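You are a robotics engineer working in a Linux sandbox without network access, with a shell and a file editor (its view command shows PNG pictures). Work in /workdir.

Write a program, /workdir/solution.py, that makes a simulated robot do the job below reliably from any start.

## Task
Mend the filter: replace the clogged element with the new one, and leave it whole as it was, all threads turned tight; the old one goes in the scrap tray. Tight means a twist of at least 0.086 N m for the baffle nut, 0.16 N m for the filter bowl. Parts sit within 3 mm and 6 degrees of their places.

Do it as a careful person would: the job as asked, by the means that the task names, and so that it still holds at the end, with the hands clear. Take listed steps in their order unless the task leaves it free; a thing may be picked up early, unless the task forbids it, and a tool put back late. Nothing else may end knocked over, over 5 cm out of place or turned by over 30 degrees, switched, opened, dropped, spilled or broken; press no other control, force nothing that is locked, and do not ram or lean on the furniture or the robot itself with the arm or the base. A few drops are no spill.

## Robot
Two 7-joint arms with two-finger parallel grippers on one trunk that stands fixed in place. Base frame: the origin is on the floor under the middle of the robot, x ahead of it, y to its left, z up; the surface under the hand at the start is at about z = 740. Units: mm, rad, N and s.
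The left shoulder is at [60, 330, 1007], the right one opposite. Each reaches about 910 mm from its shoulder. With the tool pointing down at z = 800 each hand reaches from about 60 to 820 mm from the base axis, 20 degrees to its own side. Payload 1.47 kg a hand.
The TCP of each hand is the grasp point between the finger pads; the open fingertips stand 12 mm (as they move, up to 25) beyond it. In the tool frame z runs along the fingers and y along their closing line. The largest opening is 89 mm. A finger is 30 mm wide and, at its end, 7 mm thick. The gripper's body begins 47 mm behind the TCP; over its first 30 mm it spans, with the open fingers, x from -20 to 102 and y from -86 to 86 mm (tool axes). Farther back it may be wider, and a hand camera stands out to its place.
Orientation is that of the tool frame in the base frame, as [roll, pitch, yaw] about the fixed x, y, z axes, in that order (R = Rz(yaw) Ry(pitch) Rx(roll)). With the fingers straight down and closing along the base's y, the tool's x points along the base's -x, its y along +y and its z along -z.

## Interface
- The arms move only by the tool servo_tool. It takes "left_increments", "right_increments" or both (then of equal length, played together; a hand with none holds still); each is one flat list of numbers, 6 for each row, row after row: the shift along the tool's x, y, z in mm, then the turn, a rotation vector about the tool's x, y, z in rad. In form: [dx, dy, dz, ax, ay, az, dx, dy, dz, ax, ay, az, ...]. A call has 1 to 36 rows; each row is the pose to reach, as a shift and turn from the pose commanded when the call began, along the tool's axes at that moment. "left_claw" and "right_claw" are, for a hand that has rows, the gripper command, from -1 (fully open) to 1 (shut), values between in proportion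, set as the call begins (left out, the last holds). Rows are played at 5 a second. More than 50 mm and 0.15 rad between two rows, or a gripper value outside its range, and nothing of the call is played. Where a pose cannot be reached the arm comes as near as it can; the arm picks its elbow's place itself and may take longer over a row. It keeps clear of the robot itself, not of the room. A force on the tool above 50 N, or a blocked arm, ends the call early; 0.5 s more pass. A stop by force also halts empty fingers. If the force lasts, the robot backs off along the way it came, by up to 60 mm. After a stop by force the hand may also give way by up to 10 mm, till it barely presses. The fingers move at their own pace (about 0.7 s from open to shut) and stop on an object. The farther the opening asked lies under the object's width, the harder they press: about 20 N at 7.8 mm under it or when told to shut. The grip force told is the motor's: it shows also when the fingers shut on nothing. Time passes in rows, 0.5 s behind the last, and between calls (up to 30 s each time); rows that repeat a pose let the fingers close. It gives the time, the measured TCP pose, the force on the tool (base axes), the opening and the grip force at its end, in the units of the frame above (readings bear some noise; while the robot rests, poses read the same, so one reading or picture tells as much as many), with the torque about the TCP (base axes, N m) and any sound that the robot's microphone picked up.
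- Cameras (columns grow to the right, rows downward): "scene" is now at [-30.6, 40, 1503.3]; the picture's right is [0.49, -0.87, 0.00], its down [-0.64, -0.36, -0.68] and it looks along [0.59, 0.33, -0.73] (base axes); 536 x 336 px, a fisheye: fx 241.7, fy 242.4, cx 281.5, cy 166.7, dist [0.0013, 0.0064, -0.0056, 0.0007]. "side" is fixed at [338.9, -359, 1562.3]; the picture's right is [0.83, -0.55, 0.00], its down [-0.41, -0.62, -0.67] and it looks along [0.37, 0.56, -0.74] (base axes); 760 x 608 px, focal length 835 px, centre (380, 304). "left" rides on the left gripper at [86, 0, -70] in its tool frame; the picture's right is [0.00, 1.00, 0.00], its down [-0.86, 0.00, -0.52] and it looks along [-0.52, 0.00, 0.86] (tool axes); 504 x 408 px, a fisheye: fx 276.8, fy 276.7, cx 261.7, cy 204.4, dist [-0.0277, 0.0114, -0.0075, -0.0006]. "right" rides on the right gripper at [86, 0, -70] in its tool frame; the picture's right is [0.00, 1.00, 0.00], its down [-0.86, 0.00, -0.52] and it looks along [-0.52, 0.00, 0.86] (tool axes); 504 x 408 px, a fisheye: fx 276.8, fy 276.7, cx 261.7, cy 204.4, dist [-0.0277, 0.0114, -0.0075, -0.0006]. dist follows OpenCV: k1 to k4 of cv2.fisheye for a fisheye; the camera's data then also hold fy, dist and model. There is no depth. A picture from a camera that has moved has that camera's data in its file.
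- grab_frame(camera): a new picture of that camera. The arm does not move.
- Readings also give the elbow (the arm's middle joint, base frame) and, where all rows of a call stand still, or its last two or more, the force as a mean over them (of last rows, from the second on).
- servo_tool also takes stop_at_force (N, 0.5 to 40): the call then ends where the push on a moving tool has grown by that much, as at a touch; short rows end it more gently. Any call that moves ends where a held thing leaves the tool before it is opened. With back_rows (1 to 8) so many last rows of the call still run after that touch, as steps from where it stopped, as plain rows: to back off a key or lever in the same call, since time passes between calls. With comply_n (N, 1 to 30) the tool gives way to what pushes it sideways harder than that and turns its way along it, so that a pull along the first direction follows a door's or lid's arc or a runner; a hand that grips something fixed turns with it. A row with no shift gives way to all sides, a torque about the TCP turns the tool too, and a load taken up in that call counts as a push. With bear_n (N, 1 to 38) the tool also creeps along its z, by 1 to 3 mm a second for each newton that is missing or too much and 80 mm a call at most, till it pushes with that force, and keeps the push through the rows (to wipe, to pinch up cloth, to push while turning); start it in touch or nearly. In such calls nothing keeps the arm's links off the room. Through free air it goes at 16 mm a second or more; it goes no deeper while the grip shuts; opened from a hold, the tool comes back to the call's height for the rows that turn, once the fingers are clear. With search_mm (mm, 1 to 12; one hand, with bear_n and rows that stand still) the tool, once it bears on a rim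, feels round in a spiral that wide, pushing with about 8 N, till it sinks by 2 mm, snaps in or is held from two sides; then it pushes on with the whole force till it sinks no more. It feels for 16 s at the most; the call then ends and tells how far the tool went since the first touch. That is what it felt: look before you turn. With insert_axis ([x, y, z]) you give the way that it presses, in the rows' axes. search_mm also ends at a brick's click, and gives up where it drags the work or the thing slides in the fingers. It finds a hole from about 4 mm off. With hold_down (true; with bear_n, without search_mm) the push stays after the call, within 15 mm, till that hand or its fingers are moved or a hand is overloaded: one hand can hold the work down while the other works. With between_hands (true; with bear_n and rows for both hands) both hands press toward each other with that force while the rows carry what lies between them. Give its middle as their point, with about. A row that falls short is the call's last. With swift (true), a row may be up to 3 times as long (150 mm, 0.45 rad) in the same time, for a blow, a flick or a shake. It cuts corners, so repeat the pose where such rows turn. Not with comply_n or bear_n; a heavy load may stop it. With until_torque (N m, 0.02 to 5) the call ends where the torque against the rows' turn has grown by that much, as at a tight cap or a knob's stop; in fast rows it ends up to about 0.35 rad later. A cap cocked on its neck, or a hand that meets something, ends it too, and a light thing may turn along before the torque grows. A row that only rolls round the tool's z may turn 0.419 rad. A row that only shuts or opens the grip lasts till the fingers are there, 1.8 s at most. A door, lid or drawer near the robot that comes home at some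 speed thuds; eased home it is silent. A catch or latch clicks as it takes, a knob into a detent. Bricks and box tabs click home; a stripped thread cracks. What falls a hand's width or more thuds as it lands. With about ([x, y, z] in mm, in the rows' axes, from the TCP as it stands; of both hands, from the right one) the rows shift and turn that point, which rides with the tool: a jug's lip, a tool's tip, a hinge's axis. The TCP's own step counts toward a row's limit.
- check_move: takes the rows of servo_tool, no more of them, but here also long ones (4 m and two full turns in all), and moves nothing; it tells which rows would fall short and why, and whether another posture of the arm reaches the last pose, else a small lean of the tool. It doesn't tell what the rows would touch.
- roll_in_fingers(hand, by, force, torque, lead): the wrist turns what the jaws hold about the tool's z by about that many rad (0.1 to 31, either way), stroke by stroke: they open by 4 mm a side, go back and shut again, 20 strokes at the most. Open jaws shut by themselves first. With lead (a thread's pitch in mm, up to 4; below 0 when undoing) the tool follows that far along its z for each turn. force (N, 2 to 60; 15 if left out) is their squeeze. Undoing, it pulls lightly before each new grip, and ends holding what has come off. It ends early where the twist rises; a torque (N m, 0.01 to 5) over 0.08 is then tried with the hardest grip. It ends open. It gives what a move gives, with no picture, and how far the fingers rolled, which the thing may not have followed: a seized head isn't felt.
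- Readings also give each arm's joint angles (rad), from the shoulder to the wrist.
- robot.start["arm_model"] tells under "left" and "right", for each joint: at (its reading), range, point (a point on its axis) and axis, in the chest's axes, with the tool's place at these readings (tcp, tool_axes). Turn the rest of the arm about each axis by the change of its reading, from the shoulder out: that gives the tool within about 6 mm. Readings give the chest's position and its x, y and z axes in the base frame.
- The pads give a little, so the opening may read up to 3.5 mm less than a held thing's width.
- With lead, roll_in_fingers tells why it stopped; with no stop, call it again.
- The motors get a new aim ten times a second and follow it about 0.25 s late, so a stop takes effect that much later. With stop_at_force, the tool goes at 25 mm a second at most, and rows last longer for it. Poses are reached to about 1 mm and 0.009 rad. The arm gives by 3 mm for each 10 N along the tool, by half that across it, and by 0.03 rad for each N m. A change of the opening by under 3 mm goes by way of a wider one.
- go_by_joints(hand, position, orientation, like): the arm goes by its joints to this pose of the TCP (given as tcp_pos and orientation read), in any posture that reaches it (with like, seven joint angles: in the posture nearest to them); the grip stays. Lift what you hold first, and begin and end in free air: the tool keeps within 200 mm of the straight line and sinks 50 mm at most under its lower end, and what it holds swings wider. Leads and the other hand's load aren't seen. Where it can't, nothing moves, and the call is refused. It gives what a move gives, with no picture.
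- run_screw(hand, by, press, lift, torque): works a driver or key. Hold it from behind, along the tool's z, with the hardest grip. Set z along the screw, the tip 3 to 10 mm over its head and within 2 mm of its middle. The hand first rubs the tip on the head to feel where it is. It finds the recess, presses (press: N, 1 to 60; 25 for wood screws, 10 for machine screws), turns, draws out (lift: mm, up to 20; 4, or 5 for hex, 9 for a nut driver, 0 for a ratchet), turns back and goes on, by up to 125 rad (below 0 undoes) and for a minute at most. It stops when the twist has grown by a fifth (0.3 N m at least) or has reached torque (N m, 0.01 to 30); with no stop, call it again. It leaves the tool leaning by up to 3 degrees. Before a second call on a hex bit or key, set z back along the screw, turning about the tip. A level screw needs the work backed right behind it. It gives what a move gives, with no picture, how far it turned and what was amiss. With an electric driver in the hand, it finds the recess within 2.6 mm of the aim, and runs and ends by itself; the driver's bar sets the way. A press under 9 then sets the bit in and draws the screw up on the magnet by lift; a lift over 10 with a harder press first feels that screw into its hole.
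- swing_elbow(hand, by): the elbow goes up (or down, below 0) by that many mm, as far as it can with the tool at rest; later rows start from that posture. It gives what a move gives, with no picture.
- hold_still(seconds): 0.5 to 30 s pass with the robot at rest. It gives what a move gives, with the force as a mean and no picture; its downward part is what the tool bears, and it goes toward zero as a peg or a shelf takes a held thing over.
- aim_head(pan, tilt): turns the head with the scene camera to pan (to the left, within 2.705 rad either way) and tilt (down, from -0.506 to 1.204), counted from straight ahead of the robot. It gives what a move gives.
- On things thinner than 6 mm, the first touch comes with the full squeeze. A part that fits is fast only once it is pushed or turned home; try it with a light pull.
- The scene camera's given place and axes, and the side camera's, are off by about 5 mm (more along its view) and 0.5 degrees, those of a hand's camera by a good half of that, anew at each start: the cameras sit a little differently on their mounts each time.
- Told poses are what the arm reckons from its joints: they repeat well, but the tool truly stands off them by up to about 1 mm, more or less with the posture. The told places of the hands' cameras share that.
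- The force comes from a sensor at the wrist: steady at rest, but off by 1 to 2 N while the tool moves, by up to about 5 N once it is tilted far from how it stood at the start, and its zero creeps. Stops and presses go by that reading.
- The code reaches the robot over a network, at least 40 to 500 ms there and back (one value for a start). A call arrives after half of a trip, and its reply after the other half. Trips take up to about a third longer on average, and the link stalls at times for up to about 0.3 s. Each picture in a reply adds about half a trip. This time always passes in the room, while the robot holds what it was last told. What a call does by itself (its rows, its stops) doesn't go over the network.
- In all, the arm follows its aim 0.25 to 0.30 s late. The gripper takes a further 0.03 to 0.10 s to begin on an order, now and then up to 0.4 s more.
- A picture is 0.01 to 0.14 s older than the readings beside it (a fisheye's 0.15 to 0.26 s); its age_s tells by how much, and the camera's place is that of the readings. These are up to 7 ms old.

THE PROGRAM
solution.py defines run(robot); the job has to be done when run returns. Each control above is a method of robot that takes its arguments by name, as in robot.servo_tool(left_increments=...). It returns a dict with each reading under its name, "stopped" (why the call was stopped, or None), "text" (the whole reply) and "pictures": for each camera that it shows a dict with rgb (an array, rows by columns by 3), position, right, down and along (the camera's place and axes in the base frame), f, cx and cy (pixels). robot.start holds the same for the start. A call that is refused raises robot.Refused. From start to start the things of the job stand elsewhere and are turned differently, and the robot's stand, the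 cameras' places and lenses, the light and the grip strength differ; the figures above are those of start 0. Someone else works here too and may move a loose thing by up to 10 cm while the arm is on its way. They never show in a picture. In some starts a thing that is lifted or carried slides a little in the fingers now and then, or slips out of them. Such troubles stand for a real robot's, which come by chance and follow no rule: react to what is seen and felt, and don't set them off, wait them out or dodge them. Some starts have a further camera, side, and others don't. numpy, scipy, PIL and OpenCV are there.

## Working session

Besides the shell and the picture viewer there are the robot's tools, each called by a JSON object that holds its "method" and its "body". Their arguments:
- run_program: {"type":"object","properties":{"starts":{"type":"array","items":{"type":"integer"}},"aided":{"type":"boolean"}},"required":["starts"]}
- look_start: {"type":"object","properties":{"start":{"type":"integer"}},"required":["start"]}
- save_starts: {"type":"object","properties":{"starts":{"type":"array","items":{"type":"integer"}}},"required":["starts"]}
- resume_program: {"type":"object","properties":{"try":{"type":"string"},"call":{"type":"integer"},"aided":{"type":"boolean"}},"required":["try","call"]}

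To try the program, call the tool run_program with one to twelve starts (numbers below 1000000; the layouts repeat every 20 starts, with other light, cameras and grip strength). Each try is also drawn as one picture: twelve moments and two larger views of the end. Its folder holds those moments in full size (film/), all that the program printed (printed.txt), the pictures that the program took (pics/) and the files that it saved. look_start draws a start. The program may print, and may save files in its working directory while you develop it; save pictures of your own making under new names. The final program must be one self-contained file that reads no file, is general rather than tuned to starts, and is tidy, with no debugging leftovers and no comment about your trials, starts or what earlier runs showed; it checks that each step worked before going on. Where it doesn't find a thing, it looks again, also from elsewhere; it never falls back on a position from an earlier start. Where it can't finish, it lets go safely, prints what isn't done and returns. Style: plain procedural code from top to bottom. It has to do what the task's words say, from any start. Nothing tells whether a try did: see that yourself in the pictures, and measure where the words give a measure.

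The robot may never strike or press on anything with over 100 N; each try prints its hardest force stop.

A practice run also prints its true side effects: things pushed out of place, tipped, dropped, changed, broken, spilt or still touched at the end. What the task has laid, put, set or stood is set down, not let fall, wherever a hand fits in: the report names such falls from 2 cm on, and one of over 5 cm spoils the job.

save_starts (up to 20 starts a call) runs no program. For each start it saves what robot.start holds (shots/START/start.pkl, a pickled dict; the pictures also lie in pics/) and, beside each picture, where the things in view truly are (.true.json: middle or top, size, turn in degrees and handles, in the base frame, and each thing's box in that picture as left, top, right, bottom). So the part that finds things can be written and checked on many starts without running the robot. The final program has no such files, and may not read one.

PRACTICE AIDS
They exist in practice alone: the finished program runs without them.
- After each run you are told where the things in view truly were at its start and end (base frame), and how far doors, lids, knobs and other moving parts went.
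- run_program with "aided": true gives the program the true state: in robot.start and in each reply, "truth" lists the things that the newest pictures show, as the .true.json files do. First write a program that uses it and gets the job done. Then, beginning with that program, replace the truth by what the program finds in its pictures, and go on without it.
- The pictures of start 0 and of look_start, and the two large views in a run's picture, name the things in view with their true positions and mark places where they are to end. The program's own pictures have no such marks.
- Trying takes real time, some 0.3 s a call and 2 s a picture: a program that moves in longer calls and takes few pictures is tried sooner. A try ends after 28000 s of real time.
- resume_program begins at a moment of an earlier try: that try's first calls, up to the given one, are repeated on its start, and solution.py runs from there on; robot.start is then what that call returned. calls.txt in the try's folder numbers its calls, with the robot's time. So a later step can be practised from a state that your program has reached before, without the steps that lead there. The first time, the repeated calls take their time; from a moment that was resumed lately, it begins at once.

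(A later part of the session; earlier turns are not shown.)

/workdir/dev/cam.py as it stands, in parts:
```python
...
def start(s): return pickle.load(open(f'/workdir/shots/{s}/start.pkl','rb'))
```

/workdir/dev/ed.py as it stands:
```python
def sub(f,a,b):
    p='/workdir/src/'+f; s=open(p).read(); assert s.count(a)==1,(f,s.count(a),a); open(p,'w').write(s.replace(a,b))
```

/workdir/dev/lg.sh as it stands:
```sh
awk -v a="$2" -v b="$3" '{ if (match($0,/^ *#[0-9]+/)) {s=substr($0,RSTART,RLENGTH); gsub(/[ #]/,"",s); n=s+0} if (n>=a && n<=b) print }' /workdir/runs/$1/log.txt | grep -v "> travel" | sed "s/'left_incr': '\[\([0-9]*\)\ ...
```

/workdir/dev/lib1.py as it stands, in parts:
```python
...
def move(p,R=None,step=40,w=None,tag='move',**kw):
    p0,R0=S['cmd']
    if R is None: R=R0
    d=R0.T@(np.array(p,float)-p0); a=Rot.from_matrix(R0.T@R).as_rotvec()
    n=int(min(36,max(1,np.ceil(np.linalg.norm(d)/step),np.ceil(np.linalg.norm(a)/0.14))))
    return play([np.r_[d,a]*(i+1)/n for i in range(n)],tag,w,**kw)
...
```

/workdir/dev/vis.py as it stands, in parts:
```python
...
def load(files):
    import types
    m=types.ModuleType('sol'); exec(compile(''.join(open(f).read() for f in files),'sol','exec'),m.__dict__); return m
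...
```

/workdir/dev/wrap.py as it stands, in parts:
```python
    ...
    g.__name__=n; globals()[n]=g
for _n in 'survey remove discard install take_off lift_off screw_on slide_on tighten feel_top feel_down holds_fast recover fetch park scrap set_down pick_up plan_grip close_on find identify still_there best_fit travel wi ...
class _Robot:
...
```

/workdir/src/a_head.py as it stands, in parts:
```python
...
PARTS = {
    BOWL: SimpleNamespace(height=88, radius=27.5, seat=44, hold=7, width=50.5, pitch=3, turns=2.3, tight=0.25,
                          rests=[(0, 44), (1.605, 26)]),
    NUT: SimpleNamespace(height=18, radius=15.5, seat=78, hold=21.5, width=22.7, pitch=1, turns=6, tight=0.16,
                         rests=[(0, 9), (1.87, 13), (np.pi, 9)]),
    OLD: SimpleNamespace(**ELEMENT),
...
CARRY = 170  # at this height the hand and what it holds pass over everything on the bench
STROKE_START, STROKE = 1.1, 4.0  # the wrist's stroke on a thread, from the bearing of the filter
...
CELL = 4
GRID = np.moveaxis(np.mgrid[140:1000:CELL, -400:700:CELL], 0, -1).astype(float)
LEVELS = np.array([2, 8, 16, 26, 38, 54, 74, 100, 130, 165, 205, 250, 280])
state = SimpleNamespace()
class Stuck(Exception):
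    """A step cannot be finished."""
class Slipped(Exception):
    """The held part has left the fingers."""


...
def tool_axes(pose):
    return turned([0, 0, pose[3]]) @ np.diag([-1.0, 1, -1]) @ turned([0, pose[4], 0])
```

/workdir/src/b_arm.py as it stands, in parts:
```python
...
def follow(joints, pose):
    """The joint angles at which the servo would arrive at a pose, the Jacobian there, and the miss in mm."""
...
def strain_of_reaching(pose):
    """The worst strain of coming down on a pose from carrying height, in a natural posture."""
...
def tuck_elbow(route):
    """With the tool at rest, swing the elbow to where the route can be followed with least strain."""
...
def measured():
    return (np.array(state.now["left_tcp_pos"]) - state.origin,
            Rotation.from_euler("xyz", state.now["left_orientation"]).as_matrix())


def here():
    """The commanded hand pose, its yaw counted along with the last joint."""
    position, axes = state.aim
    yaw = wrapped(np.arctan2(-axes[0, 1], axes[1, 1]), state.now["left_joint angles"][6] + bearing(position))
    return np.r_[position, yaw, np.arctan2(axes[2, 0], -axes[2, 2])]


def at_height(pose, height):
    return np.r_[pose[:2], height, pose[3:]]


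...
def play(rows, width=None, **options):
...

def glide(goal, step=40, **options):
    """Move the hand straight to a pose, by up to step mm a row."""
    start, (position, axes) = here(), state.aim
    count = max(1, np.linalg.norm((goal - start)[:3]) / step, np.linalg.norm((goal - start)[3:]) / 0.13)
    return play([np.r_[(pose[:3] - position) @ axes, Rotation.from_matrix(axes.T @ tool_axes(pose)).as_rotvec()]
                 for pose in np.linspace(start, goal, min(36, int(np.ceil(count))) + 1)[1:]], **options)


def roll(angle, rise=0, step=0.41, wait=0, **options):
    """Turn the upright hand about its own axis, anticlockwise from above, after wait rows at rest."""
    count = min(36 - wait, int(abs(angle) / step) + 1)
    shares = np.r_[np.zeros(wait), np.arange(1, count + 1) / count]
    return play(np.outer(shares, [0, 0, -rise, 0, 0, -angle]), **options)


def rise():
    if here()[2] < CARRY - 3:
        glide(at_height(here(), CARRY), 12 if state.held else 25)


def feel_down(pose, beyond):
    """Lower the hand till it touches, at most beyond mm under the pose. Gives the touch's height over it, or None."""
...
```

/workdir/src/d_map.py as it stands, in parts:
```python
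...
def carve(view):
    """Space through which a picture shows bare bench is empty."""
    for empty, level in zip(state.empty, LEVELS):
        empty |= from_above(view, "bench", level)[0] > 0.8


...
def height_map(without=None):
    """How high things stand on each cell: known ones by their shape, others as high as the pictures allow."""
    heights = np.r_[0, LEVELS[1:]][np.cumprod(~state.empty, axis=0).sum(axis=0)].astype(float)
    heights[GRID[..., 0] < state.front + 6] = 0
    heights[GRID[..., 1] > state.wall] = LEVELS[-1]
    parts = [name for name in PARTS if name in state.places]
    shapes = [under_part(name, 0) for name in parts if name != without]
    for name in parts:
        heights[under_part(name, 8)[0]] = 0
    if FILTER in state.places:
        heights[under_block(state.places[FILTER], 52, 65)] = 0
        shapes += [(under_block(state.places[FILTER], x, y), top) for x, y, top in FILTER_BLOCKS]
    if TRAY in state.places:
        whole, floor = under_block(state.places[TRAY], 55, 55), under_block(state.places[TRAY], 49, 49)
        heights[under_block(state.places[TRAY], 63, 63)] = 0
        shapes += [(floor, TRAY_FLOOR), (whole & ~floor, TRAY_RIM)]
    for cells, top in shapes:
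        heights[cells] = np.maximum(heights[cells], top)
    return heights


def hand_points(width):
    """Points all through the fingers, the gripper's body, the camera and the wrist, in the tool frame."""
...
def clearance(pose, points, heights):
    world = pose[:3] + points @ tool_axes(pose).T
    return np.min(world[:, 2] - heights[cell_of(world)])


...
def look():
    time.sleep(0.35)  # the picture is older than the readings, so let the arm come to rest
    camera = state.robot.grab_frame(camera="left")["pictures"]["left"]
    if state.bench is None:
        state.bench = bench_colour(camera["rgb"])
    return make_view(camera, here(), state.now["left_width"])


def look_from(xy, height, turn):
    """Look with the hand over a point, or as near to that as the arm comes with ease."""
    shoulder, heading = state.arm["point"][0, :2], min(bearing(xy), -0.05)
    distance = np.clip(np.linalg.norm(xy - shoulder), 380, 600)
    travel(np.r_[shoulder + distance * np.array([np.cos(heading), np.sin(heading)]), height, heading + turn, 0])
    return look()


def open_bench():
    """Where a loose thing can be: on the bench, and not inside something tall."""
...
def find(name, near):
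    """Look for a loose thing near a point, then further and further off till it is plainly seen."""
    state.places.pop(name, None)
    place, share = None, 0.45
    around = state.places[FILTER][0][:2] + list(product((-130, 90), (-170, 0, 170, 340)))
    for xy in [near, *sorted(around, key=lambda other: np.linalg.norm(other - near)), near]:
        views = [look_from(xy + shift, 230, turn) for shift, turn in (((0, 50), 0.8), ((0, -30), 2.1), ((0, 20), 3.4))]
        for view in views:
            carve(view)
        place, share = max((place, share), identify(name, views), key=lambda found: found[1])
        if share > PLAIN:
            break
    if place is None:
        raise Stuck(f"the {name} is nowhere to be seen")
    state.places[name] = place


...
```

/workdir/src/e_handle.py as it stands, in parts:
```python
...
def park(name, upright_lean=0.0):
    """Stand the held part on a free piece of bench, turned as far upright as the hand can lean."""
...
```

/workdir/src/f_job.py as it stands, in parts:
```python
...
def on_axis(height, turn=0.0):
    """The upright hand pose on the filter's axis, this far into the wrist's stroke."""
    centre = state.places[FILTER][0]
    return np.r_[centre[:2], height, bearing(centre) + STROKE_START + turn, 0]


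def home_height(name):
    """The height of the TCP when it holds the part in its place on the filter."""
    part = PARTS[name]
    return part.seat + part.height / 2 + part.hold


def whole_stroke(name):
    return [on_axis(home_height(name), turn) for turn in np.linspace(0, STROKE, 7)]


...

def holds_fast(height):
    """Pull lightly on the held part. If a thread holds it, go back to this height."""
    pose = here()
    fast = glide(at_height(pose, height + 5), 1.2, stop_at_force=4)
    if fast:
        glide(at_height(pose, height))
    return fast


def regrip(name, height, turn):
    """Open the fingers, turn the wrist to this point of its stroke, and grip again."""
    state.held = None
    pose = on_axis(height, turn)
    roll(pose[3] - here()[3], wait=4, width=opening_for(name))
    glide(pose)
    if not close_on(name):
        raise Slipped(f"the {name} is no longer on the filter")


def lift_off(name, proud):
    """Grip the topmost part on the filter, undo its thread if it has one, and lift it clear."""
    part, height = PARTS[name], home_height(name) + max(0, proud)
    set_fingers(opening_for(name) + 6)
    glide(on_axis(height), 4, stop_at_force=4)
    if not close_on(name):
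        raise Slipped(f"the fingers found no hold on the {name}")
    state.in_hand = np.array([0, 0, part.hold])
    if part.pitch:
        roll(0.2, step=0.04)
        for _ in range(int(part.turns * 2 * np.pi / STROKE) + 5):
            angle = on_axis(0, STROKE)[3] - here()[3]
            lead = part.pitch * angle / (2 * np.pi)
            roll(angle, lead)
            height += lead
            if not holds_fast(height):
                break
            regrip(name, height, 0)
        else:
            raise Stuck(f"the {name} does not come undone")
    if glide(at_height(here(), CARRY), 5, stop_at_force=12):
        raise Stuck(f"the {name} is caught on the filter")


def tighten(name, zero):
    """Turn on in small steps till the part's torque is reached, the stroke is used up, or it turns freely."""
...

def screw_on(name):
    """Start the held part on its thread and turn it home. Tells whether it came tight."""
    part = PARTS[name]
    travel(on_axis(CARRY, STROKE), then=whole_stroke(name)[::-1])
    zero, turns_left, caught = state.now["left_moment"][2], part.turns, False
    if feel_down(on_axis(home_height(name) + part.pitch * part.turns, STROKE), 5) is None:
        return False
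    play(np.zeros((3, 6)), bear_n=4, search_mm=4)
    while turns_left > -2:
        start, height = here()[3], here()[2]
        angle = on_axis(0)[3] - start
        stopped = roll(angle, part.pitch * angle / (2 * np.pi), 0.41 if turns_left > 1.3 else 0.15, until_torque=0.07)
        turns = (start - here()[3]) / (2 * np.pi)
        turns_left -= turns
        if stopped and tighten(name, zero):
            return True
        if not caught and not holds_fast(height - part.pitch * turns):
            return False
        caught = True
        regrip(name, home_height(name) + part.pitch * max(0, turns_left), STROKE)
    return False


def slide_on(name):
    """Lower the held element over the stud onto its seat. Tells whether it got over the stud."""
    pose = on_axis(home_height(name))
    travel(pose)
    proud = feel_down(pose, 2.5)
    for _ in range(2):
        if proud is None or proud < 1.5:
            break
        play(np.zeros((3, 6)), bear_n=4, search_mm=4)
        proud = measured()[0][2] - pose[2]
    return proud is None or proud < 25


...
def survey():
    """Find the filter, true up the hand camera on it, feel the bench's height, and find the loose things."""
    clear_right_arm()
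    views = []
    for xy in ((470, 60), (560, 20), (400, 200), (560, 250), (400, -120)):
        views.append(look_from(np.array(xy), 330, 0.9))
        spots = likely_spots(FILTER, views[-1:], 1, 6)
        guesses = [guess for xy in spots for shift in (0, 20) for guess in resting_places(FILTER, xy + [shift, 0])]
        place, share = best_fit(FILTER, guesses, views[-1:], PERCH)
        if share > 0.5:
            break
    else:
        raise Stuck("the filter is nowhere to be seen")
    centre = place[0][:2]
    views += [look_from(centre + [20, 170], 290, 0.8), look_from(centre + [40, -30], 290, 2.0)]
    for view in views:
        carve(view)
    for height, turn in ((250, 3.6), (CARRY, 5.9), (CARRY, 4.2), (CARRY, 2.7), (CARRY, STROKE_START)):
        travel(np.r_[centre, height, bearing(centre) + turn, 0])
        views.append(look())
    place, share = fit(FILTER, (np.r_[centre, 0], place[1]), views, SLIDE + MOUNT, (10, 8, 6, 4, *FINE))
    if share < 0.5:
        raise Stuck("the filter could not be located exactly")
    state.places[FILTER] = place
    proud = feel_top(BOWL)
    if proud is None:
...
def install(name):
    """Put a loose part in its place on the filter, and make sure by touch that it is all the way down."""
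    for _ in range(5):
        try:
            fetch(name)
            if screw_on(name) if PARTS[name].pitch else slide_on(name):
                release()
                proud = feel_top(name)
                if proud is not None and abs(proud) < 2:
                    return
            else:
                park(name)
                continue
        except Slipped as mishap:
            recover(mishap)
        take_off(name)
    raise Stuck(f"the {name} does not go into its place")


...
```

```bash
cd /workdir && sed -n 286,290p runs/013_start12/calls.txt | cut -c1-300; sh dev/lg.sh 013_start8 178 202 170 | grep -v "PIC\|still_there"; sh dev/lg.sh 013_start8 220 232 150 | grep -v "PIC\|still_there"; cat > /tmp/r.py <<'E'
def run(robot):
    print(robot.start['text'])
    rows=[x for k in range(1,6) for x in (0,0,-k*1.05,0,0,0)]
    print(robot.check_move(left_increments=rows)['text'])
    r=robot.servo_tool(left_increments=rows,stop_at_force=4); print(r['text']); print([k for k in r])
E
cp /tmp/r.py solution.py
```

```text
286 637.1 s servo_tool
287 640.5 s servo_tool
288 642.4 s servo_tool
289 644.8 s servo_tool
290 646.1 s servo_tool
#178 {6} t 315.1 [569.6 211.7 89.09] y1.27 F [0.3 0.1 0.1] M 0.03 w 24.1 q [ 0.3  0.4 -1.7] [199 458 325] IN [ 0  1 21] 0 
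> feel_down [569.67 211.42 44.0 1.27 0.0] 8
#179 {54 sf: 3} t 317.5 [569.5 211.2 56.19] y1.27 F [0.4 0.1 0.3] M 0.02 w 24.1 q [ 0.3  0.4 -1.7] [200 451 323] IN [ 0  0 21] 0 
#180 {102 sf: 2.5} t 320.9 [569.7 211.0 42.49] y1.27 F [0.1 0.2 0.6] M 0.02 w 24.1 q [ 0.3  0.4 -1.7] [200 449 323] IN [ 0  0 22] 0 row 14 TOUCH
< feel_down -1.51 
#181 {6 claw: 0.14} t 321.9 [569.7 211.0 42.39] y1.27 F [0.3 0.1 0.2] M 0.01 w 38.5 q [ 0.3  0.4 -1.7] [200 449 323]  
#182 {36} t 323.7 [569.0 211.4 169.99] y1.27 F [0.5 0.0 -0.1] M 0.02 w 38.5 q [ 0.3  0.2 -1.6] [200 466 325]  
< set_down True 
< take_off True 
> install new element
> fetch new element
> pick_up new element
> plan_grip new element [0]
< plan_grip [603.86 80.94 42.03 5.46 -0.45] 
#184 {18} t 325.7 [569.5 212.0 276.89] y1.27 F [0.4 -0.2 -0.6] M 0.01 w 38.5 q [ 0.3  0.2 -1.6] [199 472 325]  
#185 {102} t 329.7 [587.0 145.6 277.39] y-2.92 F [-0.2 0.1 0.5] M 0.03 w 38.5 q [0.4 0.5 0.5] [206 430 273]  
#186 {102} t 333.8 [604.4 81.6 276.89] y-0.82 F [1.1 -0.1 0.7] M -0.04 w 38.5 q [0.8 0.1 2.5] [231 444 261]  
#187 {18} t 335.8 [603.4 81.0 170.99] y-0.82 F [1.5 -0.1 0.7] M -0.05 w 38.5 q [0.7 0.3 2.3] [227 418 247]  
#188 {6 claw: 0.1} t 337.9 [603.4 81.3 170.09] y-0.82 F [1.7 -0.1 0.7] M -0.05 w 40.0 q [0.7 0.3 2.3] [227 418 247]  
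> best_fit new element [9] [1] [6]
< best_fit (([671.31 26.16 17.0] ..) 0.31) 0.0
#190 {30} t 340.2 [603.8 81.6 86.59] y-0.82 F [1.9 0.1 0.8] M -0.08 w 40.0 q [0.7 0.4 2.1] [223 391 228]  
> best_fit new element [12] [1] [6]
< best_fit (([521.67 29.2 17.0] ..) 0.28) 0.0
#192 {6} t 341.8 [604.3 80.3 81.99] y-0.82 F [1.6 -0.2 0.7] M -0.05 w 40.0 q [0.7 0.4 2. ] [222 389 225]  
#193 {84 sf: 3} t 345.2 [604.3 80.8 41.29] y-0.82 F [1.6 -0.1 0.8] M -0.06 w 40.0 q [0.6 0.5 1.9] [217 382 215]  
> close_on new element
#194 {6 claw: 1.0} t 346.4 [604.3 80.8 41.49] y-0.82 F [1.6 -0.1 1.5] M -0.05 w 24.8 q [0.6 0.5 1.9] [217 381 214]  
< close_on True 
#195 {66} t 349.3 [603.3 80.3 170.49] y-0.82 F [1.7 -0.2 0.6] M -0.06 w 24.8 q [0.7 0.3 2.3] [231 414 246] IN [ 2  0 26] 1 
< pick_up -0.45 
> park new element -0.45
#196 {18} t 350.6 [603.1 80.9 289.99] y-0.82 F [1.7 0.0 0.8] M -0.06 w 24.8 q [0.8 0.1 2.5] [234 445 260] IN [ 1  0 26] 0 
#197 go_by {like: [7]} t 352.5 [603.3 80.9 289.49] y-0.82 F [1.3 0.3 0.6] M -0.06 w 24.8 q [1.1 0.2 2.4] [262 435 259] IN [ 1 -1 27] 0 
#198 {84} t 356.7 [602.7 48.7 290.19] y-2.53 F [-0.1 0.1 1.5] M 0.01 w 24.8 q [0.3 1.  1.1] [200 406 231] IN [ 1  0 26] 0 
#199 go_by {like: [7]} t 359.6 [602.2 48.2 290.09] y-2.53 F [-0.4 0.0 1.3] M 0.01 w 24.8 q [0.3 1.  1.1] [200 406 230] IN [ 1  0 26] 0 
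#200 {84} t 360.5 [602.0 48.3 290.09] y-2.54 F [-0.3 0.1 1.2] M 0.02 w 24.8 q [0.3 1.  1.1] [200 406 230] IN [ 2  1 27] 0 
#201 go_by {like: [7]} t 362.4 [602.1 48.4 290.09] y-2.54 F [-0.5 0.0 1.2] M 0.02 w 24.8 q [0.3 1.  1.1] [200 406 230] IN [ 2  1 27] 0 
#202 {162} t 363.3 [601.3 48.4 289.99] y-2.55 F [-0.5 0.1 1.3] M 0.02 w 24.8 q [0.3 1.  1.1] [200 406 229] IN [ 1  0 26] 0 
#220 {18} t 383.7 [593.8 49.4 286.19] y-2.63 F [-0.8 -0.1 1.1] M 0.03 w 24.8 q [0.2 1.  1.1] [198 371 224] IN [ 1  0 26] 0 
#221 go_by {like: [7]} t 386.2 [593.7 49.3 286.49] y-2.63 F [-0.7 -0.1 1.0] M 0.02 w 24.8 q [0.2 1.  1.1] [197 375 224] IN [ 1  0 26] 0 
#222 go_by {like: [7]} t 387.5 [593.4 49.0 285.79] y-2.63 F [-0.4 -0.3 1.2] M 0.01 w 24.8 q [0.2 1.  1.1] [197 375 224] IN [ 1  0 27] 0 
#223 go_by {like: [7]} t 388.9 [593.6 49.0 286.49] y-2.63 F [-0.7 -0.2 1.0] M 0.02 w 24.8 q [0.2 1.  1.1] [197 375 223] IN [ 2  0 26] 0 
#224 go_by {like: [7]} t 389.8 [593.5 48.7 286.39] y-2.63 F [-0.6 0.0 1.0] M 0.03 w 24.8 q [0.2 1.  1.1] [197 375 223] IN [ 2  0 26] 0 
#225 {30} t 390.6 [592.3 53.2 287.09] y-2.65 F [-0.6 -0.3 0.8] M 0.01 w 24.8 q [0.2 1.  1.1] [198 370 226] IN [ 1  0 27] 0 
#226 go_by {like: [7]} t 392.3 [592.2 53.5 287.19] y-2.65 F [-0.7 -0.4 1.0] M 0.01 w 24.8 q [0.2 1.  1. ] [197 388 226] IN [ 1  1 26] 0 
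#227 go_by {like: [7]} t 393.6 [591.8 53.7 287.29] y-2.65 F [-0.8 -0.3 0.8] M 0.02 w 24.8 q [0.2 1.  1. ] [198 390 226] IN [ 2  0 26] 1 
#228 {60} t 396.3 [563.4 274.3 288.69] y2.43 F [-0.9 -0.2 -0.7] M -0.01 w 24.8 q [-0.   0.5 -0.4] [194 478 314] IN [ 2  1 26] 0 
#229 go_by {like: [7]} t 397.6 [563.5 274.3 288.99] y2.43 F [-1.1 0.0 -0.6] M 0.0 w 24.8 q [ 0.3  0.5 -0.5] [200 451 308] IN [ 1  0 26] 0 
#230 {30} t 399.3 [548.4 387.7 251.99] y1.82 F [-0.9 0.0 -1.1] M 0.01 w 24.5 q [ 0.2  0.2 -1.1] [196 488 384] IN [ 2  1 26] 0 
#231 {18} t 400.5 [548.4 388.4 170.19] y1.82 F [-0.8 -0.1 -1.1] M 0.01 w 24.5 q [ 0.1  0.2 -1. ] [196 487 389] IN [ 2  0 27] 0 
```

{"method": "resume_program", "body": {"try": "013_start12", "call": 287}}

```text
start 12: the program ran to its end; ended at 643 s after 2 calls; force stops 0; side effects: filter bowl is still touched; picture: runs/014_start12/film.png
truly, at the start (base frame, mm): new element middle [575.0, 368.0, 757.0], turned -15.0 degrees; baffle nut middle [648.0, 90.0, 827.0], turned -90.0 degrees; filter bowl middle [648.0, 90.0, 828.0], turned -90.0 degrees; clogged element middle [648.0, 90.0, 801.0], turned -90.0 degrees; scrap tray top [718.0, 257.0, 744.0], turned -101.0 degrees; ejector plate middle [493.0, -123.0, 772.0], turned -90.0 degrees; core plate middle [608.0, -113.0, 749.0], turned -90.0 degrees; spares tray middle [578.0, 250.0, 746.0], turned -90.0 degrees; cavity plate middle [723.0, -113.0, 751.0], turned -90.0 degrees
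truly, at the end (base frame, mm): new element middle [649.0, 90.0, 801.0], turned -64.0 degrees; baffle nut middle [648.0, 90.0, 827.0], turned 22.0 degrees; filter bowl middle [648.0, 90.0, 832.0], turned -89.0 degrees; clogged element middle [717.0, 256.0, 761.0], turned -52.0 degrees; scrap tray top [718.0, 257.0, 744.0], turned -101.0 degrees; spares tray middle [578.0, 250.0, 746.0], turned -90.0 degrees; scrap tray middle [718.0, 257.0, 755.0], turned -101.0 degrees; core plate middle [608.0, -113.0, 749.0], turned -90.0 degrees; cavity plate middle [723.0, -113.0, 751.0], turned -90.0 degrees; ejector plate middle [493.0, -123.0, 772.0], turned -90.0 degrees; leaflet middle [967.0, 214.0, 873.0], turned -109.0 degrees; spacer block middle [493.0, -523.0, 757.0], turned -90.0 degrees; spacer block middle [493.0, -593.0, 757.0], turned -90.0 degrees
time: 640.5
left_tcp_pos: [647.7, 90.3, 839.6]
left_orientation: [-3.142, 0.002, -2.429]
left_contact_force: [-7.9, 1.1, 5.5]
left_moment: [0.15, 0.26, 0.03]
left_width: 49.9
left_grasp_force: 27.8
left_joint angles: [0.607, 0.712, -0.3, 1.429, 0.225, 1.035, -2.168]
left_elbow: [256.9, 212.0, 1196.0]
right_tcp_pos: [329.7, -349.7, 1079.9]
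right_orientation: [3.141, 0.002, -3.141]
right_contact_force: [-0.3, -0.5, 0.0]
right_moment: [0.06, -0.05, -0.01]
right_width: 88.7
right_grasp_force: 0.1
right_joint angles: [0.422, -0.763, -0.318, 2.314, -0.216, 1.562, -2.951]
right_elbow: [-85.0, -412.8, 1252.9]
left joints allow a turn about the tool's z of: [1.047, -5.585]
chest position: [-0.4, 0.0, 1007.1]
chest axes: [[1.0, 0.0, 0.0003], [0.0, 1.0, 0.0], [-0.0003, 0.0, 1.0]]
head pan, tilt: [0.194, 0.798]
every row is in reach
time: 642.7
left_tcp_pos: [647.7, 90.3, 839.6]
left_orientation: [-3.142, 0.002, -2.429]
left_contact_force: [-4.0, -0.4, -1.5]
left_moment: [0.12, 0.12, 0.01]
left_width: 49.9
left_grasp_force: 27.3
left_joint angles: [0.607, 0.71, -0.298, 1.431, 0.223, 1.035, -2.168]
left_elbow: [256.9, 212.3, 1197.0]
right_tcp_pos: [330.0, -349.7, 1079.8]
right_orientation: [3.141, 0.0, -3.141]
right_contact_force: [0.2, -0.4, 0.1]
right_moment: [0.05, 0.02, -0.01]
right_width: 88.7
right_grasp_force: 0.1
right_joint angles: [0.422, -0.761, -0.318, 2.314, -0.216, 1.562, -2.951]
right_elbow: [-85.0, -412.8, 1252.9]
left joints allow a turn about the tool's z of: [1.047, -5.585]
chest position: [-0.2, 0.0, 1007.1]
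chest axes: [[1.0, 0.0, 0.0001], [0.0, 1.0, 0.0], [-0.0001, 0.0, 1.0]]
head pan, tilt: [0.194, 0.798]
['stopped', 'text', 'time', 'left_tcp_pos', 'left_orientation', 'left_contact_force', 'left_moment', 'left_width', 'left_grasp_force', 'left_joint angles', 'left_elbow', 'right_tcp_pos', 'right_orientation', 'right_contact_force', 'right_moment', 'right_width', 'right_grasp_force', 'right_joint angles', 'right_elbow', "left joints allow a turn about the tool's z of", 'chest position', 'chest axes', 'head pan, tilt', 'pictures']
```

```bash
cd /workdir
python3 - <<'E'
import glob,re
for f in sorted(glob.glob('runs/01[0-3]_*/log.txt')):
    L=open(f).read().split('\n'); o=f[5:16]
    for i,l in enumerate(L):
        if '> screw_on' in l or '> slide_on' in l:
            seg=L[i:i+22]; t=next((x.split()[-1] for x in seg if '< feel_down' in x),None)
            if 'slide' in l: o+=f' el {t}'; continue
            w=next((re.search(r'touch: (\[.*?\])',x).group(1) for x in seg if 'first touch' in x),None)
            F=next((re.search(r'F (\[.*?\])',x).group(1) for x in seg if 'search_mm' in x),None)
            o+=f' | {l.split()[-1]} {t} {w} F{F}'
    print(o.replace(', ',' '))
E
```

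```text
010_start0/ el -0.01 | nut 0.29 [-0.2 0.1 -0.1] F[0.1 -0.2 0.5]
011_start11 el 4.99 | nut 4.39 [-0.1 0.1 -0.3] F[0.2 -0.2 5.1] | bowl -0.51 [0.1 0.0 -0.1] F[-2.7 0.8 4.2]
011_start13 el -0.01 | nut 0.39 [-0.1 0.1 -0.1] F[1.1 0.5 0.3] | bowl 0.09 [0.0 0.0 0.0] F[1.3 1.1 0.1]
011_start14 el -0.21 | nut -0.01 [0.0 -0.1 -0.5] F[1.0 -0.2 0.2] | bowl -0.71 [0.3 0.0 0.0] F[-1.2 0.0 4.5]
011_start16 el -0.21 | nut 0.19 [0.2 -0.1 -0.2] F[0.1 -0.9 0.7] | bowl 0.19 [0.0 0.0 0.0] F[0.5 -0.2 0.4]
011_start2/
012_start21
012_start22 el -0.01 | nut -0.11 [0.1 0.2 -0.2] F[-0.1 0.2 2.0] | bowl -0.61 [-0.1 0.2 -0.3] F[2.9 -2.0 2.9]
012_start23 el 0.39 | nut 0.19 [0.0 0.4 -0.2] F[-1.4 0.5 0.8] | bowl 0.19 [0.0 0.3 0.4] F[0.0 0.2 0.9]
012_start32 el 0.19 | nut 0.19 [0.0 0.0 -0.1] F[-1.0 -0.4 1.6] | bowl -0.31 [0.0 0.5 1.0] F[2.9 -4.6 -0.3]
012_start35 el -0.01 | nut -0.01 [0.3 0.8 0.0] F[0.5 -1.0 0.4] | bowl 7.79 [-0.1 -0.1 -0.1] F[0.1 -0.7 0.2]
012_start37 el 0.09 | nut 5.39 [0.2 -1.1 -4.7] F[0.6 -0.7 -0.3] | bowl -0.41 [-0.1 0.1 -0.2] F[3.5 -1.7 0.1]
013_start12 el 0.19 | nut -0.61 [0.0 0.0 -0.2] F[-0.5 0.4 0.9] | bowl 0.69 [0.7 0.0 -0.1] F[-6.9 0.9 5.5]
013_start21 el 0.49 | nut -0.71 [0.0 0.0 -0.1] F[0.7 0.2 0.2] | bowl -0.21 [1.2 0.6 0.4] F[-0.1 -1.4 3.8]
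013_start24 el -0.01 | nut -0.01 [-0.1 -0.3 -0.6] F[-2.1 0.8 5.8] | bowl -0.31 [0.2 0.1 -0.2] F[-5.4 0.6 5.6]
013_start38 el -0.41 | nut 4.49 [-0.4 -0.7 -4.5] F[-0.2 -1.1 0.9] | bowl 0.49 [-0.7 -1.1 -0.3] F[0.6 2.6 4.6]
013_start39 el -0.61 | nut -0.01 [0.0 0.0 -0.6] F[-5.0 1.2 6.3] | bowl 1.29 [0.0 0.0 0.0] F[-0.4 0.4 0.5]
013_start8/ el 0.33 | nut 0.29 [0.4 -0.1 -0.9] F[-8.3 5.9 6.7] | bowl -0.41 [0.2 -0.7 0.4] F[-1.8 0.4 4.3]
```

```bash
cd /workdir && for x in "012_start35 filter" "011_start11 baffle"; do set -- $x; grep -A26 "> screw_on $2" runs/$1/log.txt | grep "#\|X " | sed -n '3,12p' | sed "s/'left_incr': //; s/servo //; s/(left hand): //; s/the force on the tool changed.*/TOUCH/; s/, / /g; s/^ *//; s/'//g; s/ q \[[^]]*\] \[[^]]*\]//" | cut -c1-170; echo; done
```

```text
#271 {[90] stop_at_f: 3} t 545.1 [448.3 90.4 113.69] y-1.74 F [-0.1 -0.6 -0.6] M 0.0 w 50.8 IN [ 1  0 15] 1 
#272 {[90] stop_at_f: 2.5} t 546.8 [448.1 90.2 109.69] y-1.74 F [0.0 -0.9 0.1] M 0.0 w 50.4 IN [ 0  0 15] 0 row 5 TOUCH
#273 {[66] stop_at_f: 2.5} t 548.0 [448.1 90.2 109.69] y-1.74 F [0.4 -0.7 0.2] M -0.01 w 50.4 IN [ 0  0 15] 0 row 3 TOUCH
#274 {[18] bear_n: 4 search_mm: 4} t 560.9 [448.0 90.1 109.49] y-1.74 F [0.1 -0.7 0.2] M 0.04 w 50.4 IN [ 0  0 15] 0 row 3 it sank and bears again or is held from two 
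X [the left tool went since the first touch: [-0.1 -0.1 -0.1]]
#275 {[60] until_tor: 0.07} t 563.8 [448.2 90.1 107.39] y0.54 F [0.1 0.0 0.0] M 0.03 w 50.4 IN [ 0  0 15] 0 
#276 {[30] stop_at_f: 4} t 565.1 [448.2 90.1 107.39] y0.54 F [0.1 -0.5 -0.2] M -0.01 w 50.4 IN [ 0  0 15] 0 row 3 TOUCH
#277 {[6]} t 566.1 [448.2 90.1 107.39] y0.54 F [0.3 -0.5 -0.2] M -0.01 w 50.4 IN [ 0  0 15] 0 
#278 {[84] left_claw: -0.47} t 569.9 [448.4 90.1 108.19] y-1.74 F [0.0 -0.5 -0.1] M 0.01 w 65.5  
#279 {[6]} t 570.9 [448.3 90.8 99.99] y-1.74 F [0.0 -0.5 -0.4] M 0.0 w 65.5  

#238 {[66] stop_at_f: 3} t 462.1 [648.7 89.7 126.49] y-1.57 F [-0.1 0.3 0.4] M -0.01 w 21.1 IN [ 1  0 21] 1 
#239 {[90] stop_at_f: 2.5} t 464.8 [648.5 89.4 118.79] y-1.57 F [-0.6 -0.2 0.3] M -0.01 w 21.1 IN [ 2  0 21] 1 row 10 TOUCH
#240 {[48] stop_at_f: 2.5} t 466.1 [648.3 89.5 118.89] y-1.57 F [-0.1 -0.1 0.1] M -0.01 w 21.1 IN [ 2  0 21] 0 row 3 TOUCH
#241 {[18] bear_n: 4 search_mm: 4} t 483.8 [647.9 89.2 114.09] y-1.55 F [0.2 -0.2 5.1] M -0.01 w 21.1 IN [ 1  0 21] 0 
X [the left tool went since the first touch: [-0.1 0.1 -0.3]]
#242 {[60] until_tor: 0.07} t 486.7 [648.7 90.7 113.59] y0.71 F [3.5 1.5 3.2] M 0.0 w 21.1 IN [ 1  0 21] 0 
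#243 {[30] stop_at_f: 4} t 488.4 [648.6 90.6 113.59] y0.72 F [1.9 1.7 0.6] M -0.02 w 21.1 IN [ 1  0 21] 0 row 5 TOUCH
#244 {[6]} t 489.4 [648.7 90.8 113.59] y0.71 F [7.4 0.8 -1.6] M -0.01 w 21.1 IN [ 1  0 21] 0 
#245 {[84] left_claw: 0.15} t 493.7 [646.0 89.2 113.49] y-1.57 F [-0.4 0.3 0.4] M -0.01 w 37.7  
#246 {[6]} t 494.6 [648.0 89.6 113.29] y-1.58 F [-0.4 0.2 0.3] M -0.01 w 37.7  
```

```bash
cd /workdir && python3 - <<'E'
import sys,re; sys.path.insert(0,'dev')
from ed import sub
def func(f,name,new):
    p='/workdir/src/'+f; s=open(p).read(); i=s.index('def '+name+'('); j=s.find('\n\n\n',i)
    open(p,'w').write(s[:i]+new.strip('\n')+(s[j:] if j>0 else '\n'))
open('dev/ed.py','a').write('''
def func(f,name,new):
    p='/workdir/src/'+f; s=open(p).read(); i=s.index('def '+name+'('); j=s.find('\\n\\n\\n',i)
    open(p,'w').write(s[:i]+new.strip('\\n')+(s[j:] if j>0 else '\\n'))
''')
func('f_job.py','holds_fast','''
def holds_fast(height):
    """Pull lightly on the held part. If a thread holds it, go back to this height."""
    pose = here()
    fast = glide(at_height(pose, pose[2] + 10), 1.2, stop_at_force=4) or measured()[0][2] < pose[2] + 4
    if fast:
        glide(at_height(pose, height))
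    return fast


def draw_off(name):
    if glide(at_height(here(), CARRY), 5, stop_at_force=12):
        raise Slipped(f"the {name} is caught on the filter")


def lower_onto_filter(pose):
    """Lower the held part over the stud, feeling round if it lands on an edge. Gives how far it stays proud."""
    proud = feel_down(pose, 4)
    for _ in range(2):
        if proud is not None and proud > 1.8:
            play(np.zeros((3, 6)), bear_n=4, search_mm=4)
            proud = measured()[0][2] - pose[2]
    return proud
''')
sub('f_job.py','''    if glide(at_height(here(), CARRY), 5, stop_at_force=12):
        raise Stuck(f"the {name} is caught on the filter")
''','''    draw_off(name)
''')
func('f_job.py','screw_on','''
def screw_on(name):
    """Start the held part on its thread and turn it home. Tells whether it came tight."""
    part = PARTS[name]
    travel(on_axis(CARRY, STROKE), then=whole_stroke(name)[::-1])
    zero, turns_left, caught = state.now["left_moment"][2], part.turns, False
    if lower_onto_filter(on_axis(home_height(name) + part.pitch * part.turns, STROKE)) is None:
        return False
    play(np.zeros((5, 6)), bear_n=2)
    for _ in range(int(part.turns * 2 * np.pi / STROKE) + 6):
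        start, height = here()[3], here()[2]
        angle = on_axis(0)[3] - start
        stopped = roll(angle, part.pitch * angle / (2 * np.pi), 0.41 if turns_left > 1.3 else 0.15, until_torque=0.07)
        turns = (start - here()[3]) / (2 * np.pi)
        turns_left -= turns
        if stopped and tighten(name, zero):
            return True
        if not caught and not holds_fast(height - part.pitch * turns):
            return False
        caught = True
        regrip(name, home_height(name) + part.pitch * max(0, turns_left), STROKE)
    raise Slipped(f"the {name} turns without coming tight")
''')
func('f_job.py','slide_on','''
def slide_on(name):
    """Lower the held element onto its seat. Tells whether it got over the stud."""
    pose = on_axis(home_height(name))
    travel(pose)
    proud = lower_onto_filter(pose)
    return proud is None or proud < 25
''')
sub('f_job.py','''            else:
                park(name)
''','''            else:
                draw_off(name)
                park(name)
''')
func('b_arm.py','glide','''
def glide(goal, step=40, **options):
    """Move the hand straight to a pose, by up to step mm a row. Tells whether a touch ended the move."""
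    start, (position, axes) = here(), state.aim
    count = max(1, np.linalg.norm((goal - start)[:3]) / step, np.linalg.norm((goal - start)[3:]) / 0.13)
    touched = play([np.r_[(pose[:3] - position) @ axes, Rotation.from_matrix(axes.T @ tool_axes(pose)).as_rotvec()]
                    for pose in np.linspace(start, goal, min(36, int(np.ceil(count))) + 1)[1:]], **options)
    if not touched and np.any(np.abs(here() - goal) > [15, 15, 15, 0.15, 0.15]):
        raise Stuck("the arm fell short of its aim")
    return touched
''')
func('d_map.py','travel','''
def plan_way(start, end):
    """Poses that lead from start to end. The hand crosses upright, drawn back as far as room and reach demand."""
    heights, points = ndimage.maximum_filter(height_map(), 5), hand_points(state.now["left_width"])
    best, least = None, np.inf
    for back in range(0, 151, 25):
        first, last = (pose * [1, 1, 1, 1, 0] - [back, 0, 0, 0, 0] for pose in (start, end))
        cost = back + max(5 * max(0, 5 - clearance(pose, points, heights)) + 2 * strain_of_reaching(pose)
                          for pose in np.linspace(first, last, 11)[1:-1])
        best, least = min((best, least), ([first, last], cost), key=lambda option: option[1])
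        if least <= back + 25:
            break
    if np.all(np.abs(end - start)[:4] < [30, 30, 200, 0.3]):
        return [start, end]
    return [start, *(pose for pose, near in zip(best, (start, end)) if np.abs(pose - near).max() > 0.05), end]


def travel(goal, then=()):
    """Rise and cross over to above the goal, in a posture that suits it and the poses to follow."""
    rise()
    way, legs = plan_way(here(), at_height(goal, max(goal[2], CARRY))), []
    for start, end in zip(way, way[1:]):
        count = int(max(np.linalg.norm((end - start)[:3]) / 130, np.linalg.norm((end - start)[3:]) / 2.2)) + 1
        legs += list(np.linspace(start, end, 4 * count + 1)[1:].reshape(count, 4, 5))
    for number, leg in enumerate(legs, 1):
        tuck_elbow([*leg, goal, *then] if number == len(legs) else leg)
        glide(leg[-1], 25 if state.held else 35)
''')
sub('d_map.py','''    heights[GRID[..., 1] > state.wall] = LEVELS[-1]
''','''    heights = np.minimum(heights, 30 + 2.5 * CELL * ndimage.distance_transform_edt(heights))  # cards lean back
    heights[GRID[..., 1] > state.wall] = LEVELS[-1]
''')
sub('f_job.py','''        views.append(look_from(np.array(xy), 330, 0.9))
''','''        views.append(look_from(np.array(xy), 330, 0.9))
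''')
sub('d_map.py','''height, heading + turn, 0])
    return look()
''','''height, heading + turn, 0])
    view = look()
    carve(view)
    return view
''')
sub('d_map.py','''        for view in views:
            carve(view)
        place, share = max''','''        place, share = max''')
sub('f_job.py','''290, 2.0)]
    for view in views:
        carve(view)
''','''290, 2.0)]
''')
E
sed -i 's/Slipped/Mishap/g' src/*.py; sed -i 's/"""The held part has left the fingers."""/"""A part has slipped or jammed: let go of it and begin the step again."""/' src/a_head.py
sed -i "s/ travel withdraw'/ travel withdraw lower_onto_filter'/" dev/wrap.py; sh dev/build.sh dev; python3 - <<'E'
import sys; sys.path.insert(0,'dev')
from cam import *
import json
# leaflet geometry and the start poses of the hand
for s in range(20):
    st=start(s); print(s,np.round(st['left_tcp_pos']).tolist(),end='; ')
j=json.load(open('shots/8/pics/000_scene.true.json')); print([t for t in (j if isinstance(j,list) else j['things']) if t['name']=='leaflet'])
E
```

```text
1176 solution.py
0 [408.0, 219.0, 1096.0]; 1 [351.0, 174.0, 1142.0]; 2 [342.0, 191.0, 1136.0]; 3 [404.0, 226.0, 1072.0]; 4 [419.0, 198.0, 1154.0]; 5 [357.0, 161.0, 1104.0]; 6 [338.0, 197.0, 1116.0]; 7 [413.0, 208.0, 1145.0]; 8 [378.0, 268.0, 1094.0]; 9 [412.0, 210.0, 1111.0]; 10 [392.0, 246.0, 1092.0]; 11 [333.0, 206.0, 1133.0]; 12 [368.0, 282.0, 1086.0]; 13 [482.0, 453.0, 1084.0]; 14 [425.0, 182.0, 1083.0]; 15 [446.0, 480.0, 1078.0]; 16 [373.0, 274.0, 1110.0]; 17 [338.0, 200.0, 1141.0]; 18 [358.0, 160.0, 1095.0]; 19 [398.0, 236.0, 1072.0]; []
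```

{"method": "run_program", "body": {"starts": [12,8,31,34], "aided": true}}

```text
start 12: the program ran to its end; ended at 672 s after 312 calls; force stops 0; side effects: none; picture: runs/015_start12/film.png
truly, at the start (base frame, mm): new element middle [575.0, 368.0, 757.0], turned -15.0 degrees; baffle nut middle [648.0, 90.0, 827.0], turned -90.0 degrees; filter bowl middle [648.0, 90.0, 828.0], turned -90.0 degrees; clogged element middle [648.0, 90.0, 801.0], turned -90.0 degrees; scrap tray top [718.0, 257.0, 744.0], turned -101.0 degrees; ejector plate middle [493.0, -123.0, 772.0], turned -90.0 degrees; core plate middle [608.0, -113.0, 749.0], turned -90.0 degrees; spares tray middle [578.0, 250.0, 746.0], turned -90.0 degrees; cavity plate middle [723.0, -113.0, 751.0], turned -90.0 degrees
truly, at the end (base frame, mm): new element middle [648.0, 90.0, 801.0], turned -64.0 degrees; baffle nut middle [648.0, 90.0, 827.0], turned 19.0 degrees; filter bowl middle [648.0, 90.0, 828.0], turned 141.0 degrees; clogged element middle [718.0, 258.0, 761.0], turned -51.0 degrees; scrap tray top [718.0, 257.0, 744.0], turned -101.0 degrees; spares tray middle [578.0, 250.0, 746.0], turned -90.0 degrees; scrap tray middle [718.0, 257.0, 755.0], turned -101.0 degrees; core plate middle [608.0, -113.0, 749.0], turned -90.0 degrees; cavity plate middle [723.0, -113.0, 751.0], turned -90.0 degrees; ejector plate middle [493.0, -123.0, 772.0], turned -90.0 degrees; leaflet middle [967.0, 214.0, 873.0], turned -109.0 degrees; spacer block middle [493.0, -523.0, 757.0], turned -90.0 degrees; spacer block middle [493.0, -593.0, 757.0], turned -90.0 degrees
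['The filter is mended.'] calls 312 pics 23 {'out': 547, 'F': 4} -0.19 -0.1 -0.4 0.33 0.33 M0.16 -0.4 moved(filter ) M0.25 -0.1

start 8: the program ran to its end; ended at 603 s after 311 calls; force stops 0; side effects: none; picture: runs/015_start8/film.png
truly, at the start (base frame, mm): new element middle [611.0, 74.0, 757.0], turned -69.0 degrees; baffle nut middle [498.0, 40.0, 827.0], turned -90.0 degrees; filter bowl middle [498.0, 40.0, 828.0], turned -90.0 degrees; clogged element middle [498.0, 40.0, 801.0], turned -90.0 degrees; scrap tray top [570.0, 212.0, 744.0], turned -98.0 degrees; ejector plate middle [343.0, -173.0, 772.0], turned -90.0 degrees; core plate middle [458.0, -163.0, 749.0], turned -90.0 degrees; spares tray middle [428.0, 200.0, 746.0], turned -90.0 degrees; cavity plate middle [573.0, -163.0, 751.0], turned -90.0 degrees; scrap tray middle [570.0, 212.0, 755.0], turned -98.0 degrees
truly, at the end (base frame, mm): new element middle [498.0, 41.0, 801.0], turned 7.0 degrees; baffle nut middle [498.0, 40.0, 827.0], turned -10.0 degrees; filter bowl middle [498.0, 40.0, 828.0], turned 131.0 degrees; clogged element middle [570.0, 211.0, 761.0], turned -33.0 degrees; scrap tray top [570.0, 212.0, 744.0], turned -98.0 degrees; spares tray middle [428.0, 200.0, 746.0], turned -90.0 degrees; scrap tray middle [570.0, 212.0, 755.0], turned -98.0 degrees; core plate middle [458.0, -163.0, 749.0], turned -90.0 degrees; cavity plate middle [573.0, -163.0, 751.0], turned -90.0 degrees; leaflet middle [762.0, 218.0, 873.0], turned -93.0 degrees; ejector plate middle [343.0, -173.0, 772.0], turned -90.0 degrees; spacer block middle [343.0, -573.0, 757.0], turned -90.0 degrees; spacer block middle [343.0, -643.0, 757.0], turned -90.0 degrees
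['The filter is mended.'] calls 311 pics 23 {'out': 450, 'F': 9} -0.19 0.1 -0.1 0.33 0.53 M0.19 -0.4 moved(filter ) M0.28 -0.1

start 31: the program ran to its end; ended at 640 s after 335 calls; force stops 0; side effects: none; picture: runs/015_start31/film.png
truly, at the start (base frame, mm): new element middle [738.0, 93.0, 757.0], turned -97.0 degrees; baffle nut middle [648.0, 90.0, 827.0], turned -90.0 degrees; filter bowl middle [648.0, 90.0, 828.0], turned -90.0 degrees; clogged element middle [648.0, 90.0, 801.0], turned -90.0 degrees; scrap tray top [699.0, 233.0, 744.0], turned -95.0 degrees; ejector plate middle [493.0, -123.0, 772.0], turned -90.0 degrees; spares tray middle [578.0, 250.0, 746.0], turned -90.0 degrees; core plate middle [608.0, -113.0, 749.0], turned -90.0 degrees
truly, at the end (base frame, mm): new element middle [648.0, 90.0, 801.0], turned -180.0 degrees; baffle nut middle [648.0, 90.0, 827.0], turned 14.0 degrees; filter bowl middle [648.0, 90.0, 828.0], turned 147.0 degrees; clogged element middle [699.0, 233.0, 761.0], turned -54.0 degrees; scrap tray top [699.0, 233.0, 744.0], turned -95.0 degrees; scrap tray middle [699.0, 233.0, 755.0], turned -95.0 degrees; spares tray middle [578.0, 250.0, 746.0], turned -90.0 degrees; core plate middle [608.0, -113.0, 749.0], turned -90.0 degrees; cavity plate middle [723.0, -113.0, 751.0], turned -90.0 degrees; ejector plate middle [493.0, -123.0, 772.0], turned -90.0 degrees; leaflet middle [928.0, 275.0, 873.0], turned -79.0 degrees; spacer block middle [493.0, -523.0, 757.0], turned -90.0 degrees; spacer block middle [493.0, -593.0, 757.0], turned -90.0 degrees
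['The filter is mended.'] calls 335 pics 25 {'out': 565, 'F': 6} -0.19 -0.0 -0.2 0.23 0.43 M0.17 -0.4 M0.25 0.2

start 34: the program ran to its end; ended at 364 s after 192 calls; force stops 0; side effects: filter element is still touched; picture: runs/015_start34/film.png
truly, at the start (base frame, mm): new element middle [734.0, 99.0, 757.0], turned 127.0 degrees; baffle nut middle [598.0, -10.0, 827.0], turned -90.0 degrees; filter bowl middle [598.0, -10.0, 828.0], turned -90.0 degrees; clogged element middle [598.0, -10.0, 801.0], turned -90.0 degrees; scrap tray top [467.0, -46.0, 744.0], turned -172.0 degrees; ejector plate middle [443.0, -223.0, 772.0], turned -90.0 degrees; scrap tray middle [467.0, -46.0, 755.0], turned -172.0 degrees; spares tray middle [528.0, 150.0, 746.0], turned -90.0 degrees; core plate middle [558.0, -213.0, 749.0], turned -90.0 degrees
truly, at the end (base frame, mm): new element middle [695.0, 131.0, 854.0], turned 143.0 degrees; baffle nut middle [644.0, 145.0, 749.0], turned -145.0 degrees; filter bowl middle [428.0, 72.0, 784.0], turned -46.0 degrees; clogged element middle [467.0, -46.0, 761.0], turned -20.0 degrees; scrap tray top [467.0, -46.0, 744.0], turned -172.0 degrees; spares tray middle [528.0, 150.0, 746.0], turned -90.0 degrees; leaflet middle [944.0, 205.0, 873.0], turned -82.0 degrees; scrap tray middle [467.0, -46.0, 755.0], turned -172.0 degrees; cavity plate middle [673.0, -213.0, 751.0], turned -90.0 degrees; ejector plate middle [443.0, -223.0, 772.0], turned -90.0 degrees; core plate middle [558.0, -213.0, 749.0], turned -90.0 degrees; spacer block middle [443.0, -623.0, 757.0], turned -90.0 degrees
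['Stopped: stopped in row 4 (left hand): the arm was blocked; the commanded pose is now the measured one. Not done: install the new element, install the', 'The hand could not be taken clear: stopped in row 13 (left hand): the arm was blocked (forearm on something outside); the commanded pose is now the me'] calls 192 pics 17 {'out': 463, 'F': 5} -0.49 0.0 -0.4 0.23 the left forearm leant on something, up  the left forearm leant on something, up
```

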